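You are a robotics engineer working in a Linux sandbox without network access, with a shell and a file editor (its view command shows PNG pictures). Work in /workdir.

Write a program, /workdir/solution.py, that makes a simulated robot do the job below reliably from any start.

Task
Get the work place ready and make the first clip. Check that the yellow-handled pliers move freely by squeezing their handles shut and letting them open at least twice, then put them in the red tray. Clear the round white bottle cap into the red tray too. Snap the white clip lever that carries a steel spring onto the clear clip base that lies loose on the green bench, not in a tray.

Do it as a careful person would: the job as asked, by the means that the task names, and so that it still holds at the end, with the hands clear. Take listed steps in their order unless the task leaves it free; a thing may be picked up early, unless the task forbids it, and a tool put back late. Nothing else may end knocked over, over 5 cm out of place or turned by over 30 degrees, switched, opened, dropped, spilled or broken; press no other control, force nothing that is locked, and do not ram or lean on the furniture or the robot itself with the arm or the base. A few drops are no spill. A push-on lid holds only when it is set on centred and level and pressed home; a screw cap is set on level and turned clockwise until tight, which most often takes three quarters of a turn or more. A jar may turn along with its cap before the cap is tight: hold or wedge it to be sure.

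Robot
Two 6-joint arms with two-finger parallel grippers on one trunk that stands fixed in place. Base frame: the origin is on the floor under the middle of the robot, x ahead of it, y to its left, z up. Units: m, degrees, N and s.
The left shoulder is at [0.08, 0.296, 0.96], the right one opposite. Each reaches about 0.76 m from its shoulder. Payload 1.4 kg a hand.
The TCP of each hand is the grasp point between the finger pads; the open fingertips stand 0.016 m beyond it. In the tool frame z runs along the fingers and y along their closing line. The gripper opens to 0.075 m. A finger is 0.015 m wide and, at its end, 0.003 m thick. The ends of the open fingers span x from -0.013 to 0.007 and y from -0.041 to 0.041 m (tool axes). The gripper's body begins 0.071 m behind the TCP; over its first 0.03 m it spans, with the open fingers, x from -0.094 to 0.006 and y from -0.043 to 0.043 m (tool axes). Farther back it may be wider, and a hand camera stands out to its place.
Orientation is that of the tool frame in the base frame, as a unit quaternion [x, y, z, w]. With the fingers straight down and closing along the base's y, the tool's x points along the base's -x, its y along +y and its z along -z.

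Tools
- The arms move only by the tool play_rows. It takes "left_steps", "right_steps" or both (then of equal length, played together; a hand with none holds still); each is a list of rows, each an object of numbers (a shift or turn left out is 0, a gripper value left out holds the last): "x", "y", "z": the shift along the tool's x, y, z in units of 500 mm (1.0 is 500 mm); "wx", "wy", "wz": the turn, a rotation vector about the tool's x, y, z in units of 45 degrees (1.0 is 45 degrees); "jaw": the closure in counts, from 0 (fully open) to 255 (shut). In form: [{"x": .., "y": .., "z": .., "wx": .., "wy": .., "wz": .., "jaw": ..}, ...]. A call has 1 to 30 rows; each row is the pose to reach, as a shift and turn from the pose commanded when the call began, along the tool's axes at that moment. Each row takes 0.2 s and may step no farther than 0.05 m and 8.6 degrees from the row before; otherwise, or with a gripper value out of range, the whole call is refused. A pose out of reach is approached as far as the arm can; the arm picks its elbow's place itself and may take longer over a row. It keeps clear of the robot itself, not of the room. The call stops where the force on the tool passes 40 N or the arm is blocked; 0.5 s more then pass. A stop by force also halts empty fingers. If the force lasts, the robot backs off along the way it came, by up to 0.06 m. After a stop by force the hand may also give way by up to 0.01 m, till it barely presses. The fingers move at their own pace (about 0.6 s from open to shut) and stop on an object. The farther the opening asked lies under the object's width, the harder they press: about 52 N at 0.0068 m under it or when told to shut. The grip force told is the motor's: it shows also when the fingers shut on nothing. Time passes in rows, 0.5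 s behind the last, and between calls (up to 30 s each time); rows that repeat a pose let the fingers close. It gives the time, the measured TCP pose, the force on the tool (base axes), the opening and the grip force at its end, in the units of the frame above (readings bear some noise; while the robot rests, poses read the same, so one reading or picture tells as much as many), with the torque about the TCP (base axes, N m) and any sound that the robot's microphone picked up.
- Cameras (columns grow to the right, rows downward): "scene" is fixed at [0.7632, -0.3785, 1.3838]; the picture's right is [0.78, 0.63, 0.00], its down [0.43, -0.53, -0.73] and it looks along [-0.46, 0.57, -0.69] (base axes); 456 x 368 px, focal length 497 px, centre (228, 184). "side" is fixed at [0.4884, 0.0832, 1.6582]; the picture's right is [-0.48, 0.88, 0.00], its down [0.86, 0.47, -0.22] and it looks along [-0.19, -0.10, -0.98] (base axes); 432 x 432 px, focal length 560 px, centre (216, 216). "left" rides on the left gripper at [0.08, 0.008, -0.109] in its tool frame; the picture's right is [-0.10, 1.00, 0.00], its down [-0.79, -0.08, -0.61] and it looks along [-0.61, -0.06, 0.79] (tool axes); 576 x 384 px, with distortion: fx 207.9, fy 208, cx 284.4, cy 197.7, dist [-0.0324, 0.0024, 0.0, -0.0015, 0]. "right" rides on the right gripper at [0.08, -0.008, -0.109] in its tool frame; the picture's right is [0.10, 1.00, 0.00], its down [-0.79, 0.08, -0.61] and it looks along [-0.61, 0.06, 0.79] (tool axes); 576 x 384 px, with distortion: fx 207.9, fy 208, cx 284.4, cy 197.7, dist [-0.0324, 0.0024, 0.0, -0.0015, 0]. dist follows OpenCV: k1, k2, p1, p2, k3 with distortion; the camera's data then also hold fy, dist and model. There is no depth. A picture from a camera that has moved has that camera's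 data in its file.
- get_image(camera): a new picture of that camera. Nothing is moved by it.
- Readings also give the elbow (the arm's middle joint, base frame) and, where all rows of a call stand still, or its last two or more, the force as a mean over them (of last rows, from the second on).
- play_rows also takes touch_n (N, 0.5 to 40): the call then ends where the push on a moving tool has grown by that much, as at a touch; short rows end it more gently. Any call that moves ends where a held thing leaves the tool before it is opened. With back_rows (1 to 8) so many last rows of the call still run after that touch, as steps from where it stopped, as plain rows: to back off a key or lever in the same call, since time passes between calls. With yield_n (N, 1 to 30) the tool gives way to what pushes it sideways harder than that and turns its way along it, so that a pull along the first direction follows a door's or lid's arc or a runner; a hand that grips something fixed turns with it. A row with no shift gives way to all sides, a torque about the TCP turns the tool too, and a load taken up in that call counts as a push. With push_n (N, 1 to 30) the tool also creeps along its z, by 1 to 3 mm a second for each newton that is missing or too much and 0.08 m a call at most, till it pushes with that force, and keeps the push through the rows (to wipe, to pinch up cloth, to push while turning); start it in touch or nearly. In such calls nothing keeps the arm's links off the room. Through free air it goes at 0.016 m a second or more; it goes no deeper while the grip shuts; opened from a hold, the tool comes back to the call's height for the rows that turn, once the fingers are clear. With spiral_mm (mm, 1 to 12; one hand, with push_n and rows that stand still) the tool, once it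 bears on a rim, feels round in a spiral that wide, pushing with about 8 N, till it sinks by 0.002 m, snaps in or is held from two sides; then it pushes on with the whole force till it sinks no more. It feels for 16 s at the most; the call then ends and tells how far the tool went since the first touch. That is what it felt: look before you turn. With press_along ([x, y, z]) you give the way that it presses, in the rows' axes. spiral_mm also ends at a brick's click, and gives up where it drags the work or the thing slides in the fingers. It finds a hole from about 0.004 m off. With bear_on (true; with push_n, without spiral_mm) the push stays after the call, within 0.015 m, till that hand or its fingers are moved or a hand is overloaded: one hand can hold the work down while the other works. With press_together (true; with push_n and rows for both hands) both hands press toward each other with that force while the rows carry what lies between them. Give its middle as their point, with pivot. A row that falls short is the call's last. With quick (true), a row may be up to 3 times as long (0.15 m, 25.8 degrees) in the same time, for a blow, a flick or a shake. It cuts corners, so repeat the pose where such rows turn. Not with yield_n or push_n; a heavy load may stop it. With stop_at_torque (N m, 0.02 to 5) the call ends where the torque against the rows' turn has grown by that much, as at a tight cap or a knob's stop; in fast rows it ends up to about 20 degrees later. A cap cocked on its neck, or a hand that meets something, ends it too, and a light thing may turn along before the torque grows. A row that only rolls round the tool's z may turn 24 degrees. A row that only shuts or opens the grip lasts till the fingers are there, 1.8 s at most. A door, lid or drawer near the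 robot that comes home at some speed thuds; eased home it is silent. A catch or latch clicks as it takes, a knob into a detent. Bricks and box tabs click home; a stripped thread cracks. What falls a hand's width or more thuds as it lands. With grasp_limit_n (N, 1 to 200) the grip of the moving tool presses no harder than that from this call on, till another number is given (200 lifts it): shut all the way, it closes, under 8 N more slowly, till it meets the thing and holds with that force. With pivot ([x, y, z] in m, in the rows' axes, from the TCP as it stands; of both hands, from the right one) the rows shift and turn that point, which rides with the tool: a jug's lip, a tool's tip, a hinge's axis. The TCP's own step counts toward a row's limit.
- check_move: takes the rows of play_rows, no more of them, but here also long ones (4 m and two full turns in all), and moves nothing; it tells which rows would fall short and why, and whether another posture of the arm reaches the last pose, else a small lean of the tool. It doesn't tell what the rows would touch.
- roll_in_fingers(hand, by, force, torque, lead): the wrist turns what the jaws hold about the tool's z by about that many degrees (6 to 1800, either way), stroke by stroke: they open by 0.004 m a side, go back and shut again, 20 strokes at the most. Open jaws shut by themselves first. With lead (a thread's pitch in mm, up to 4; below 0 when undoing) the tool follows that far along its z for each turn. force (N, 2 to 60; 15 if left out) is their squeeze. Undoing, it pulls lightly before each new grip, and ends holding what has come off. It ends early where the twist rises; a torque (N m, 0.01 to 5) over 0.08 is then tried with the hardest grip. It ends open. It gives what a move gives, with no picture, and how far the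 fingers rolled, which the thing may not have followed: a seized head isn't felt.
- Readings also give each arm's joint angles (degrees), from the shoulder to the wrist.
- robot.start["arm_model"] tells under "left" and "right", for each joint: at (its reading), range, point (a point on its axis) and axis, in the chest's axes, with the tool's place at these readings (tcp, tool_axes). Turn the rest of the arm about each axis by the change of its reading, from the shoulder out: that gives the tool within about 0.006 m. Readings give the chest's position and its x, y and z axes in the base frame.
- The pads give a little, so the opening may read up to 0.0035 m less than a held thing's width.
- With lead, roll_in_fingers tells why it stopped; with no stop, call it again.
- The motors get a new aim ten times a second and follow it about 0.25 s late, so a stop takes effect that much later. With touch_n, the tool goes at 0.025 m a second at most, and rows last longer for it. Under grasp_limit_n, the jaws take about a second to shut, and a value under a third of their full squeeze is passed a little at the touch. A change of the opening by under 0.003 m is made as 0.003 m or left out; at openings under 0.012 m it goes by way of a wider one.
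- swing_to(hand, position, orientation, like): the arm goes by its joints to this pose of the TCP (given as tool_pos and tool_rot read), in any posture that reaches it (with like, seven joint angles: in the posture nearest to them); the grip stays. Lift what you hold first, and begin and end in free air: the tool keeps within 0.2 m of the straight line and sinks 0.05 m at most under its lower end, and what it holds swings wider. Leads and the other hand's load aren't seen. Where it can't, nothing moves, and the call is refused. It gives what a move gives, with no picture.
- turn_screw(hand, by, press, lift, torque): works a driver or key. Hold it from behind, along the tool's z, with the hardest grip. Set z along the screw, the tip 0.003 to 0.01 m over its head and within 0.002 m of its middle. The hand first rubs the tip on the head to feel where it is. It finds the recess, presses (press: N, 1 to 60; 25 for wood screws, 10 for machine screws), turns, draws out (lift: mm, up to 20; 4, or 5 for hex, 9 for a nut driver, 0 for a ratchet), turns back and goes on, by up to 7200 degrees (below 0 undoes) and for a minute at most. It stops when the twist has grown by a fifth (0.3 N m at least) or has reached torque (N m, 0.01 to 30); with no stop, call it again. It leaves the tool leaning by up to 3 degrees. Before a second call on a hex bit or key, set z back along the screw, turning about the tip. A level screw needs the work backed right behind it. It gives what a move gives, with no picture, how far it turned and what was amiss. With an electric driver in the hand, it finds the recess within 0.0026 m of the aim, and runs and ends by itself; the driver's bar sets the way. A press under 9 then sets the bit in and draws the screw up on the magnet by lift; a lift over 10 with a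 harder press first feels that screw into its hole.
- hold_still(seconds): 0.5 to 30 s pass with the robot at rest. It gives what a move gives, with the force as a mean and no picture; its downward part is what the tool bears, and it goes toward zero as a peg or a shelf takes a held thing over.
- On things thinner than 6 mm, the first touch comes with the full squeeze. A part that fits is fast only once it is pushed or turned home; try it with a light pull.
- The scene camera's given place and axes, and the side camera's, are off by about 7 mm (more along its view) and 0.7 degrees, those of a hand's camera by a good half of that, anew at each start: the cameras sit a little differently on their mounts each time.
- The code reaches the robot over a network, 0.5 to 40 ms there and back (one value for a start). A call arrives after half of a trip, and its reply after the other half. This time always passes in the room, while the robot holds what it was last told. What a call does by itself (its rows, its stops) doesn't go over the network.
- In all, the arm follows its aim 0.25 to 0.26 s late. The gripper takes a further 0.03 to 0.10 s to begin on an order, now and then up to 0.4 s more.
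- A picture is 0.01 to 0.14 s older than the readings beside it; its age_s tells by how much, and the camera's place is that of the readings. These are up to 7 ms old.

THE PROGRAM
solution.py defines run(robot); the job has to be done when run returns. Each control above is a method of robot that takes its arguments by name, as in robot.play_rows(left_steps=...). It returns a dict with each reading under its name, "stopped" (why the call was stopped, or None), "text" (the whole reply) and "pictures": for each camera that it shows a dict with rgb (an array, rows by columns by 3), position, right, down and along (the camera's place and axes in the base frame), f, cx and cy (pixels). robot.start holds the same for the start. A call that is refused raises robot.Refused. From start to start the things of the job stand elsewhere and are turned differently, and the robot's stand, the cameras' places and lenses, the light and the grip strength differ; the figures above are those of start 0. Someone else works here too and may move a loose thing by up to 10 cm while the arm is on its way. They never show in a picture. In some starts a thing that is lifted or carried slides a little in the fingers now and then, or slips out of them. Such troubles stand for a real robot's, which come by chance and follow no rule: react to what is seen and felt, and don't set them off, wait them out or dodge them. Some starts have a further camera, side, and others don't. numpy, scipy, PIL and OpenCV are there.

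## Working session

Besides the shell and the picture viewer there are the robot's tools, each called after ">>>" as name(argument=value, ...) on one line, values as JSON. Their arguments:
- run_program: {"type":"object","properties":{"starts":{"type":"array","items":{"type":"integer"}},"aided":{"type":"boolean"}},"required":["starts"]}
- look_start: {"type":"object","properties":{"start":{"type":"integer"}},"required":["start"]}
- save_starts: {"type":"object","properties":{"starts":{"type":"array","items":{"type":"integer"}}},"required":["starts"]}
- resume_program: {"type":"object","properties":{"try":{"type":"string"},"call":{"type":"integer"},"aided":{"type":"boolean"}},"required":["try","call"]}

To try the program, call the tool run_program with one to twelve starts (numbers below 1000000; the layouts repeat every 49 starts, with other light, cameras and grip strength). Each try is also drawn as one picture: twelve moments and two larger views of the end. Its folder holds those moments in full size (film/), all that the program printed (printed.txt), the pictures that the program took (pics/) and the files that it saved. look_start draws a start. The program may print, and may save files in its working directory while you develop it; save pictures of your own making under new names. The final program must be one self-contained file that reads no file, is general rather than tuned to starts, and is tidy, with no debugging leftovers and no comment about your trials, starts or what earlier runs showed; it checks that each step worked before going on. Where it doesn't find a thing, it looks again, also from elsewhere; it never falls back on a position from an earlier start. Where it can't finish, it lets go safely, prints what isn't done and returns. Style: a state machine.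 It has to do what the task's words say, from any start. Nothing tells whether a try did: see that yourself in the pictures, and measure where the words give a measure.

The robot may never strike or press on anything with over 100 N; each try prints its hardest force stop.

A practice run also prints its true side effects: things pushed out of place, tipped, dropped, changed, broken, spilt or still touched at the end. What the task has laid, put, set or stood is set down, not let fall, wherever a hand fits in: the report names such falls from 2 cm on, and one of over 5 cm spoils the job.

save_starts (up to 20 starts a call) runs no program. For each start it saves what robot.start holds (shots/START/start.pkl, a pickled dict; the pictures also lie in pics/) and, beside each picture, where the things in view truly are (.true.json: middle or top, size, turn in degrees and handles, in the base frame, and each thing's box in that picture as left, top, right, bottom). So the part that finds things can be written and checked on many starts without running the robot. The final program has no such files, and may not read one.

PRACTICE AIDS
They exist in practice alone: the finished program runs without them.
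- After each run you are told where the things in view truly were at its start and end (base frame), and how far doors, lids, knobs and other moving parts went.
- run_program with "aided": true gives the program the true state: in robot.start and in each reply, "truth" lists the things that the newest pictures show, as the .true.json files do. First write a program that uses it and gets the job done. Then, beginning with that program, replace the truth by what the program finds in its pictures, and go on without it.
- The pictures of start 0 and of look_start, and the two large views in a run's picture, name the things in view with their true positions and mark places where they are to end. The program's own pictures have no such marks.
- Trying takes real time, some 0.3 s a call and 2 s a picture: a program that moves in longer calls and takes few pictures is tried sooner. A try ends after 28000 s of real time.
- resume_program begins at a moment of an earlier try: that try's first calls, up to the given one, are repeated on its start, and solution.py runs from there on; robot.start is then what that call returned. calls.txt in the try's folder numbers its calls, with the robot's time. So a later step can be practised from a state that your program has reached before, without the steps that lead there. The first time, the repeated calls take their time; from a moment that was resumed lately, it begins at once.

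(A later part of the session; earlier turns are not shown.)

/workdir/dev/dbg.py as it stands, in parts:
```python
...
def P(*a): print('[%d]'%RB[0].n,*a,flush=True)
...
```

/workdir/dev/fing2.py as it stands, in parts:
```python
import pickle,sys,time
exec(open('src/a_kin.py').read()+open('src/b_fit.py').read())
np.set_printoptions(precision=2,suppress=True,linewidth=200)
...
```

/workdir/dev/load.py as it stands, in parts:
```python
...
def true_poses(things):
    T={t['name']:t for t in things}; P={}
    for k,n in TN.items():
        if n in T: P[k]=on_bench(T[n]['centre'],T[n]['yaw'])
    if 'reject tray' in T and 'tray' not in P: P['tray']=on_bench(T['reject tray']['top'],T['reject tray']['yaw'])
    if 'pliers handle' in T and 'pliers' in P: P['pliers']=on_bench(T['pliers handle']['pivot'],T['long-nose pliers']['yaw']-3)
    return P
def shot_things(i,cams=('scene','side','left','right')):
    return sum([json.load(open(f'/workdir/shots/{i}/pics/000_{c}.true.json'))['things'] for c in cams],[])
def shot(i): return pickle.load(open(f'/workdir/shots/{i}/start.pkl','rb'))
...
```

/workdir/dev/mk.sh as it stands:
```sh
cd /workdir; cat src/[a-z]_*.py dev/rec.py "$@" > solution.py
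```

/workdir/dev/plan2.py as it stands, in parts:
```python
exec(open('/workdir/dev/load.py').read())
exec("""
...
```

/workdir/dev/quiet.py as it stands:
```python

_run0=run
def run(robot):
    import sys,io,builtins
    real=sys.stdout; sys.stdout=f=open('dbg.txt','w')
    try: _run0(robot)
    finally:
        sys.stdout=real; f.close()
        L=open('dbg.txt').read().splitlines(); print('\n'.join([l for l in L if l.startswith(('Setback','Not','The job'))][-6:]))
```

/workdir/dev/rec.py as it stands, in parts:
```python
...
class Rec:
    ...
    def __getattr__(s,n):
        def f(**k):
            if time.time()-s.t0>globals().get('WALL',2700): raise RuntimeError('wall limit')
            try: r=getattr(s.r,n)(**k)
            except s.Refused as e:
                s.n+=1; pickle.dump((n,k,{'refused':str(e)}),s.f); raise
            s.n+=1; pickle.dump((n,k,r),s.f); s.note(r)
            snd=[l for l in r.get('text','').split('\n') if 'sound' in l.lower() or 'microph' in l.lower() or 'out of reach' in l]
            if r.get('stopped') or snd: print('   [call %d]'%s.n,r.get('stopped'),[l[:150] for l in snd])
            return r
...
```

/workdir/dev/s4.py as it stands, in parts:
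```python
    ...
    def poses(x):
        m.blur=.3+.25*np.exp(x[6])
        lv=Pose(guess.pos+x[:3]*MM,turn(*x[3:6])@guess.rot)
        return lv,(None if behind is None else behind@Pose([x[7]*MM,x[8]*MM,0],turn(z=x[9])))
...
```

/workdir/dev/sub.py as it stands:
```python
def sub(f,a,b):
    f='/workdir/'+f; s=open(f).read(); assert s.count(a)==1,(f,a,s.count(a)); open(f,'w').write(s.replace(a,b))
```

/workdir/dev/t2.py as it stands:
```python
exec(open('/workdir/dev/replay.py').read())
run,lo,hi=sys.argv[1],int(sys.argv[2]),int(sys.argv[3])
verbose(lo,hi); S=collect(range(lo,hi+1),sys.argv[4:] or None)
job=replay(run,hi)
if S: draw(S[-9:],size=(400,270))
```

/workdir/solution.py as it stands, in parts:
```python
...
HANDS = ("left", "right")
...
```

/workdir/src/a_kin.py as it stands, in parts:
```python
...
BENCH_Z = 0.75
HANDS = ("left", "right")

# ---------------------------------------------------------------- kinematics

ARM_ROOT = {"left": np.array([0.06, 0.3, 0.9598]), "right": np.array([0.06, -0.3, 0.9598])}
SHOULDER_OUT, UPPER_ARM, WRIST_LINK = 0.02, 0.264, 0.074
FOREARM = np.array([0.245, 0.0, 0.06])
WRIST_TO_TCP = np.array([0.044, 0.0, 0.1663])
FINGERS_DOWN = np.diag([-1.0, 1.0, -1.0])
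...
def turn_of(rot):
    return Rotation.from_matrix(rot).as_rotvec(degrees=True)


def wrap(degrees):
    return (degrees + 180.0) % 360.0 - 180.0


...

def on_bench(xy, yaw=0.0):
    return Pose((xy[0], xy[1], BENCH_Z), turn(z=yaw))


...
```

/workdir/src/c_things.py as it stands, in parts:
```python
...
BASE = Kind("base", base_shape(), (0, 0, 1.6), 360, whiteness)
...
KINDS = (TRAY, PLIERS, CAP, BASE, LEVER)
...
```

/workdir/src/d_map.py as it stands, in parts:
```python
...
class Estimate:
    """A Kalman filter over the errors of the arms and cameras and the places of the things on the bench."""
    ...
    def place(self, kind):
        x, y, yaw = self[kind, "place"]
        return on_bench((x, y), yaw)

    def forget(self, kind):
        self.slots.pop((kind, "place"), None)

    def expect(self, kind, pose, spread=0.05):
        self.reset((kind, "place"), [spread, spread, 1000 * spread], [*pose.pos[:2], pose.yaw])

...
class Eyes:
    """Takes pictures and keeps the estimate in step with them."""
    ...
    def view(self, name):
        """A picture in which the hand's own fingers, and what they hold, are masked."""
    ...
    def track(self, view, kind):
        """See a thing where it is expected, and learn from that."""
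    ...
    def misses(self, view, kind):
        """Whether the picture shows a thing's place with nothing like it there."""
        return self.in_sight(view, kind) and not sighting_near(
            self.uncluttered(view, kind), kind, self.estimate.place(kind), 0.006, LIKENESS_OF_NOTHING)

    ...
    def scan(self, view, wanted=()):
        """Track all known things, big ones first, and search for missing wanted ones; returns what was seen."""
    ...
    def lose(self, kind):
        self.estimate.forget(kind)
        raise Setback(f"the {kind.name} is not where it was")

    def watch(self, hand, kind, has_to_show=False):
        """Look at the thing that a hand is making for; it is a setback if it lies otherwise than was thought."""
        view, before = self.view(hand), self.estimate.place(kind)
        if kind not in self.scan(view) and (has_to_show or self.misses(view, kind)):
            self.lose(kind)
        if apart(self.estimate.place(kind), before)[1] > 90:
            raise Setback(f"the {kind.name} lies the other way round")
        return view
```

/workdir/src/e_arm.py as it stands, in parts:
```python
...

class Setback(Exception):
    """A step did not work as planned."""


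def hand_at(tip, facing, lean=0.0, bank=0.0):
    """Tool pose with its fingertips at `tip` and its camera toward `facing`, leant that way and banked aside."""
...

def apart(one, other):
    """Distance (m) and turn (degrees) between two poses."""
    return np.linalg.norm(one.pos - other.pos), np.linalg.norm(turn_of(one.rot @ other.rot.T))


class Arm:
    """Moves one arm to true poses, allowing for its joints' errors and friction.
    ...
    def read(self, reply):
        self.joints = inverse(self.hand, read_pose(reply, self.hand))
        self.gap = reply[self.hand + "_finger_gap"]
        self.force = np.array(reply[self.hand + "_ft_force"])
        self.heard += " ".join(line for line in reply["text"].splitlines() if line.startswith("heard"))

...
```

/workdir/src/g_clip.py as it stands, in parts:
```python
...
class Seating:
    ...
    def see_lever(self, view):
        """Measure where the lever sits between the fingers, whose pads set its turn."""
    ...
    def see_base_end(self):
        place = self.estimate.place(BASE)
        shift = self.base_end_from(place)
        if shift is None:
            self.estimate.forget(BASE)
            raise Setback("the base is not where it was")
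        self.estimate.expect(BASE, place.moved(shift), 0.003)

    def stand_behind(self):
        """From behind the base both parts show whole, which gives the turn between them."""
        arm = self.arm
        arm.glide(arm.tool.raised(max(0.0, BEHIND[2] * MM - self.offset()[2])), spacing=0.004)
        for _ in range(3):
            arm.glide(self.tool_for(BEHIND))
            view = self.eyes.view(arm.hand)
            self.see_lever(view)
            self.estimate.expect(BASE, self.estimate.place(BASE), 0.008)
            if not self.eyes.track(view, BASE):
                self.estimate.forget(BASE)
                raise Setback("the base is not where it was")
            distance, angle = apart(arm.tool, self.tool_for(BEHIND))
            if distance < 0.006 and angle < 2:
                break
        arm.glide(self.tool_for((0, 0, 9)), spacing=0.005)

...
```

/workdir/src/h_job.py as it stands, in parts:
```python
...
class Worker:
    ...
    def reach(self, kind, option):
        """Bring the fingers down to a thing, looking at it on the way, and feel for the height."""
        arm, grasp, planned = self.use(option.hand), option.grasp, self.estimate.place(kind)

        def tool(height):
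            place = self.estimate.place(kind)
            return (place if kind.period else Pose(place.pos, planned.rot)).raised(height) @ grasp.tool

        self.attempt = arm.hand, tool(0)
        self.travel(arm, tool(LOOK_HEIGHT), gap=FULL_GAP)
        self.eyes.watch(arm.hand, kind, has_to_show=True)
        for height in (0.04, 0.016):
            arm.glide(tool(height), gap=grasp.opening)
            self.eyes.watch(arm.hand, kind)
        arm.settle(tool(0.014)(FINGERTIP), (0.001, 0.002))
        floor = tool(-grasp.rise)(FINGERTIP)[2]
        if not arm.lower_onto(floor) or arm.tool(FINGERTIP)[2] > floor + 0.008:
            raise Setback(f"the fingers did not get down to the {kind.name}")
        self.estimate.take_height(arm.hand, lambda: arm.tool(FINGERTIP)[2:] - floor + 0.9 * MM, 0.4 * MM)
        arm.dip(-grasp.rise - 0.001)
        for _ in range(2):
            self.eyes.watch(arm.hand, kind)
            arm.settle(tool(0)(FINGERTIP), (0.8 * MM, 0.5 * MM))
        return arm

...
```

```bash
cd /workdir; cat > /tmp/e3.py <<'E'
import sys; sys.path.insert(0,'/workdir/dev')
from sub import sub
D='src/d_map.py'; H='src/h_job.py'; G='src/g_clip.py'; E='src/e_arm.py'; A='src/a_kin.py'
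sub(D,'def watch(self, hand, kind, has_to_show=False):','def watch(self, hand, kind, has_to_show=False, alone=False):')
sub(D,'''        if kind not in self.scan(view) and (has_to_show or self.misses(view, kind)):''',
'''        seen = self.track(view, kind) if alone else kind in self.scan(view)
        if not seen and (has_to_show or self.misses(view, kind)):''')
sub(H,'''            self.eyes.watch(arm.hand, kind)
            arm.settle''','''            self.eyes.watch(arm.hand, kind, alone=True)
            arm.settle''')
sub(G,'''            view = self.eyes.view(arm.hand)
            self.see_lever(view)
            self.estimate.expect(BASE, self.estimate.place(BASE), 0.008)
            if not self.eyes.track(view, BASE):
                self.estimate.forget(BASE)
                raise Setback("the base is not where it was")
''','''            self.estimate.expect(BASE, self.estimate.place(BASE), 0.008)
            self.see_lever(self.eyes.watch(arm.hand, BASE, has_to_show=True, alone=True))
''')
sub(G,'''            self.estimate.forget(BASE)
            raise Setback("the base is not where it was")
''','''            self.eyes.lose(BASE)
''')
sub(E,'''class Setback(Exception):
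    """A step did not work as planned."""


''','')
sub(E,'''def apart(one, other):
    """Distance (m) and turn (degrees) between two poses."""
    return np.linalg.norm(one.pos - other.pos), np.linalg.norm(turn_of(one.rot @ other.rot.T))


''','')
sub(A,'''HANDS = ("left", "right")

''','''HANDS = ("left", "right")


class Setback(Exception):
    """A step did not work as planned."""


''')
sub(A,'''def on_bench(''','''def apart(one, other):
    """Distance (m) and turn (degrees) between two poses."""
    return np.linalg.norm(one.pos - other.pos), np.linalg.norm(turn_of(one.rot @ other.rot.T))


def on_bench(''')
E
python3 /tmp/e3.py; cat dev/det4.py; (python3 dev/plan2.py 4 8 16 19 45 > /tmp/p1.txt & python3 dev/plan2.py 27 28 30 13 38 > /tmp/p2.txt; wait); cat /tmp/p1.txt /tmp/p2.txt
```

```text
exec(open('/workdir/dev/load.py').read())
TP=pickle.load(open('/workdir/dev/tp.pkl','rb'))
for i in range(int(sys.argv[1]),49,2):
    st=shot(i); E=Estimate(); class_=type('R',(),dict(start=st)); arms={h:Arm(h,class_,E) for h in HANDS}; eyes=Eyes(class_,E,arms)
    seen=eyes.scan(eyes.view('scene',st['pictures']['scene']),KINDS); out=''
    for k in KINDS:
        if k not in seen: out+=' MISSING '+k.name; continue
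        p,y=TP[i][k.name]; e=E.place(k); d=np.linalg.norm(e.pos[:2]-p[:2])*1000; dy=wrap(e.yaw-y) if k.period==360 else 0
        if d>25 or abs(dy)>12: out+=' OFF %s %.0f %.0f'%(k.name,d,dy)
    if out: print(i,out)
4 sq[l 11.9 f0 l10 b0] pli[r 10.7 f0 l30 b0] >tray cap[r 6.0 f-120 l41 b0] >tray bas[r 1.1 f165 l44 b0] >449,100 lev[l 10.2 f0 l18 b0] seat[l 12.0 f0 l5 b0] 22s
8 sq[l 11.9 f0 l10 b0] pli[r 11.3 f0 l20 b0] >tray cap[r 7.7 f-120 l41 b0] >tray bas[l 1.8 f30 l38 b0] >425,50 lev[l 10.2 f0 l18 b0] seat[l 12.0 f0 l5 b0] 18s
16 sq[l 11.9 f0 l10 b0] pli[r 7.9 f180 l20 b-8] >tray cap[r 2.3 f180 l41 b0] >tray bas[l 4.2 f-150 l30 b0] >425,75 lev[l 10.2 f0 l18 b0] seat[l 12.0 f0 l5 b0] 13s
19 sq[l 11.9 f180 l10 b0] pli[l 6.0 f180 l30 b0] >tray cap[r 4.3 f-100 l41 b0] >tray bas[l 9.8 f180 l38 b0] >449,100 lev[l 10.2 f0 l18 b0] seat[l 12.0 f0 l5 b0] 11s
45 sq[l 11.9 f0 l10 b0] pli[r 8.6 f0 l-0 b-8] >tray cap[r 3.4 f-20 l41 b0] >tray bas[l 7.7 f30 l20 b0] >425,75 lev[l 10.2 f0 l18 b0] seat[l 12.0 f0 l5 b0] 21s
27 sq[l 11.9 f180 l10 b0] pli[r 8.9 f180 l20 b-8] >tray cap[r 3.6 f20 l36 b0] >tray bas[l 11.3 f0 l20 b0] >400,125 lev[l 10.2 f0 l18 b0] seat[l 12.0 f0 l5 b0] 17s
28 sq[r 11.9 f180 l10 b0] pli[r 8.3 f180 l30 b-7] >tray cap[r 3.2 f0 l41 b0] >tray bas[l 10.7 f0 l30 b0] >400,100 lev[l 10.2 f0 l18 b0] seat[l 12.0 f0 l5 b0] 15s
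30 sq[l 11.9 f0 l10 b0] pli[r 11.5 f180 l-0 b0] >tray cap[r 6.1 f120 l41 b0] >tray bas[l 7.3 f-15 l-10 b0] >400,150 lev[l 10.1 f0 l18 b0] seat[l 12.0 f0 l5 b0] 17s
13 sq[l 11.3 f180 l20 b0] pli[r 10.2 f0 l38 b0] >tray cap[r 7.7 f-160 l36 b0] >tray bas[l 4.1 f-30 l-28 b0] >449,100 lev[l 10.2 f0 l18 b0] seat[l 12.0 f0 l5 b0] 20s
38 sq[l 11.9 f180 l10 b0] pli[r 11.5 f180 l-0 b0] >tray cap[r 9.3 f100 l24 b0] >tray bas[l 8.9 f15 l30 b0] >425,50 lev[l 10.2 f0 l18 b0] seat[l 12.0 f0 l5 b0] 25s
```

```bash
cd /workdir; cat > dev/det4.py <<'E'
exec(open('/workdir/dev/load.py').read())
CAM=sys.argv[2]; LK={k.name:[] for k in KINDS}
ol=Eyes.learn
def l(e,v,s):
    if s: LK[s.kind.name].append(s.likeness)
    return ol(e,v,s)
Eyes.learn=l
for i in range(int(sys.argv[1]),49,2):
    st=shot(i); E=Estimate(); rb=type('R',(),dict(start=st,get_image=staticmethod(lambda camera:st))); arms={h:Arm(h,rb,E) for h in HANDS}; eyes=Eyes(rb,E,arms)
    if CAM not in st['pictures']: continue
    seen=eyes.scan(eyes.view(CAM),KINDS); out=''; P=true_poses(shot_things(i))
    for k in KINDS:
        if k not in seen: out+=' MISSING '+k.name; continue
        e=E.place(k); d=np.linalg.norm(e.pos[:2]-P[k.name].pos[:2])*1000; dy=wrap(e.yaw-P[k.name].yaw) if k.period==360 else 0
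        if d>25 or abs(dy)>12: out+=' OFF %s %.0f %.0f'%(k.name,d,dy)
    if out: print(i,out)
print({k:np.sort(v)[:3].round(2).tolist() for k,v in LK.items()})
E
python3 dev/det4.py 0 scene > /tmp/p1.txt & python3 dev/det4.py 1 scene > /tmp/p2.txt; wait; cat /tmp/p1.txt /tmp/p2.txt; SRC=old/src5 python3 dev/det4.py 0 scene > /tmp/p1.txt & SRC=old/src5 python3 dev/det4.py 1 scene > /tmp/p2.txt; wait; echo OLD; cat /tmp/p1.txt /tmp/p2.txt
```

```text
2  OFF pliers 26 -0 OFF lever 27 0
18  OFF tray 29 0 OFF pliers 33 -0 OFF cap 26 0 OFF base 33 1 MISSING lever
20  MISSING lever
40  MISSING lever
42  MISSING lever
{'tray': [0.93, 0.94, 0.94], 'pliers': [0.86, 0.88, 0.9], 'cap': [0.87, 0.95, 0.95], 'base': [0.86, 0.86, 0.86], 'lever': [0.89, 0.9, 0.93]}
3  OFF pliers 31 1 MISSING base OFF lever 29 1
25  OFF tray 25 0 OFF pliers 27 2 OFF base 26 1 OFF lever 29 1
{'tray': [0.93, 0.94, 0.95], 'pliers': [0.88, 0.89, 0.9], 'cap': [0.94, 0.95, 0.97], 'base': [0.85, 0.87, 0.89], 'lever': [0.9, 0.9, 0.92]}
OLD
2  OFF pliers 26 -0 OFF lever 27 0
18  OFF tray 29 0 OFF pliers 33 -0 OFF cap 26 0 OFF base 33 1 MISSING lever
20  MISSING lever
36  MISSING lever
40  MISSING lever
42  OFF lever 6 86
{'tray': [0.93, 0.93, 0.93], 'pliers': [0.84, 0.85, 0.87], 'cap': [0.85, 0.95, 0.95], 'base': [0.84, 0.86, 0.86], 'lever': [0.83, 0.85, 0.88]}
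3  OFF tray 27 0 OFF pliers 35 1 OFF base 32 2 OFF lever 32 2
25  OFF tray 25 0 OFF pliers 27 2 OFF base 26 1 OFF lever 29 1
{'tray': [0.93, 0.94, 0.94], 'pliers': [0.86, 0.87, 0.88], 'cap': [0.95, 0.97, 0.97], 'base': [0.82, 0.88, 0.9], 'lever': [0.86, 0.89, 0.89]}
```

```bash
cd /workdir; (python3 dev/t2.py 038_start35 96 99 pliers | tail -4) & (python3 dev/t2.py 038_start44 178 178 base | tail -8); wait; sed -i "s/get('WALL',2700)/get('WALL',2100)/" dev/rec.py; sh dev/mk.sh dev/dbg.py dev/quiet.py; python3 -c "
import ast;ast.parse(open('/workdir/solution.py').read())"
```

```text
Setback in checking the pliers: the fingers did not get down to the pliers
Setback in checking the pliers: the pliers is not where it was
Setback in checking the pliers: the fingers did not get down to the pliers
stopped: other camera 92
Setback in putting the cap in the tray: the cap did not come to rest at the right height
stopped: diverged 140
```

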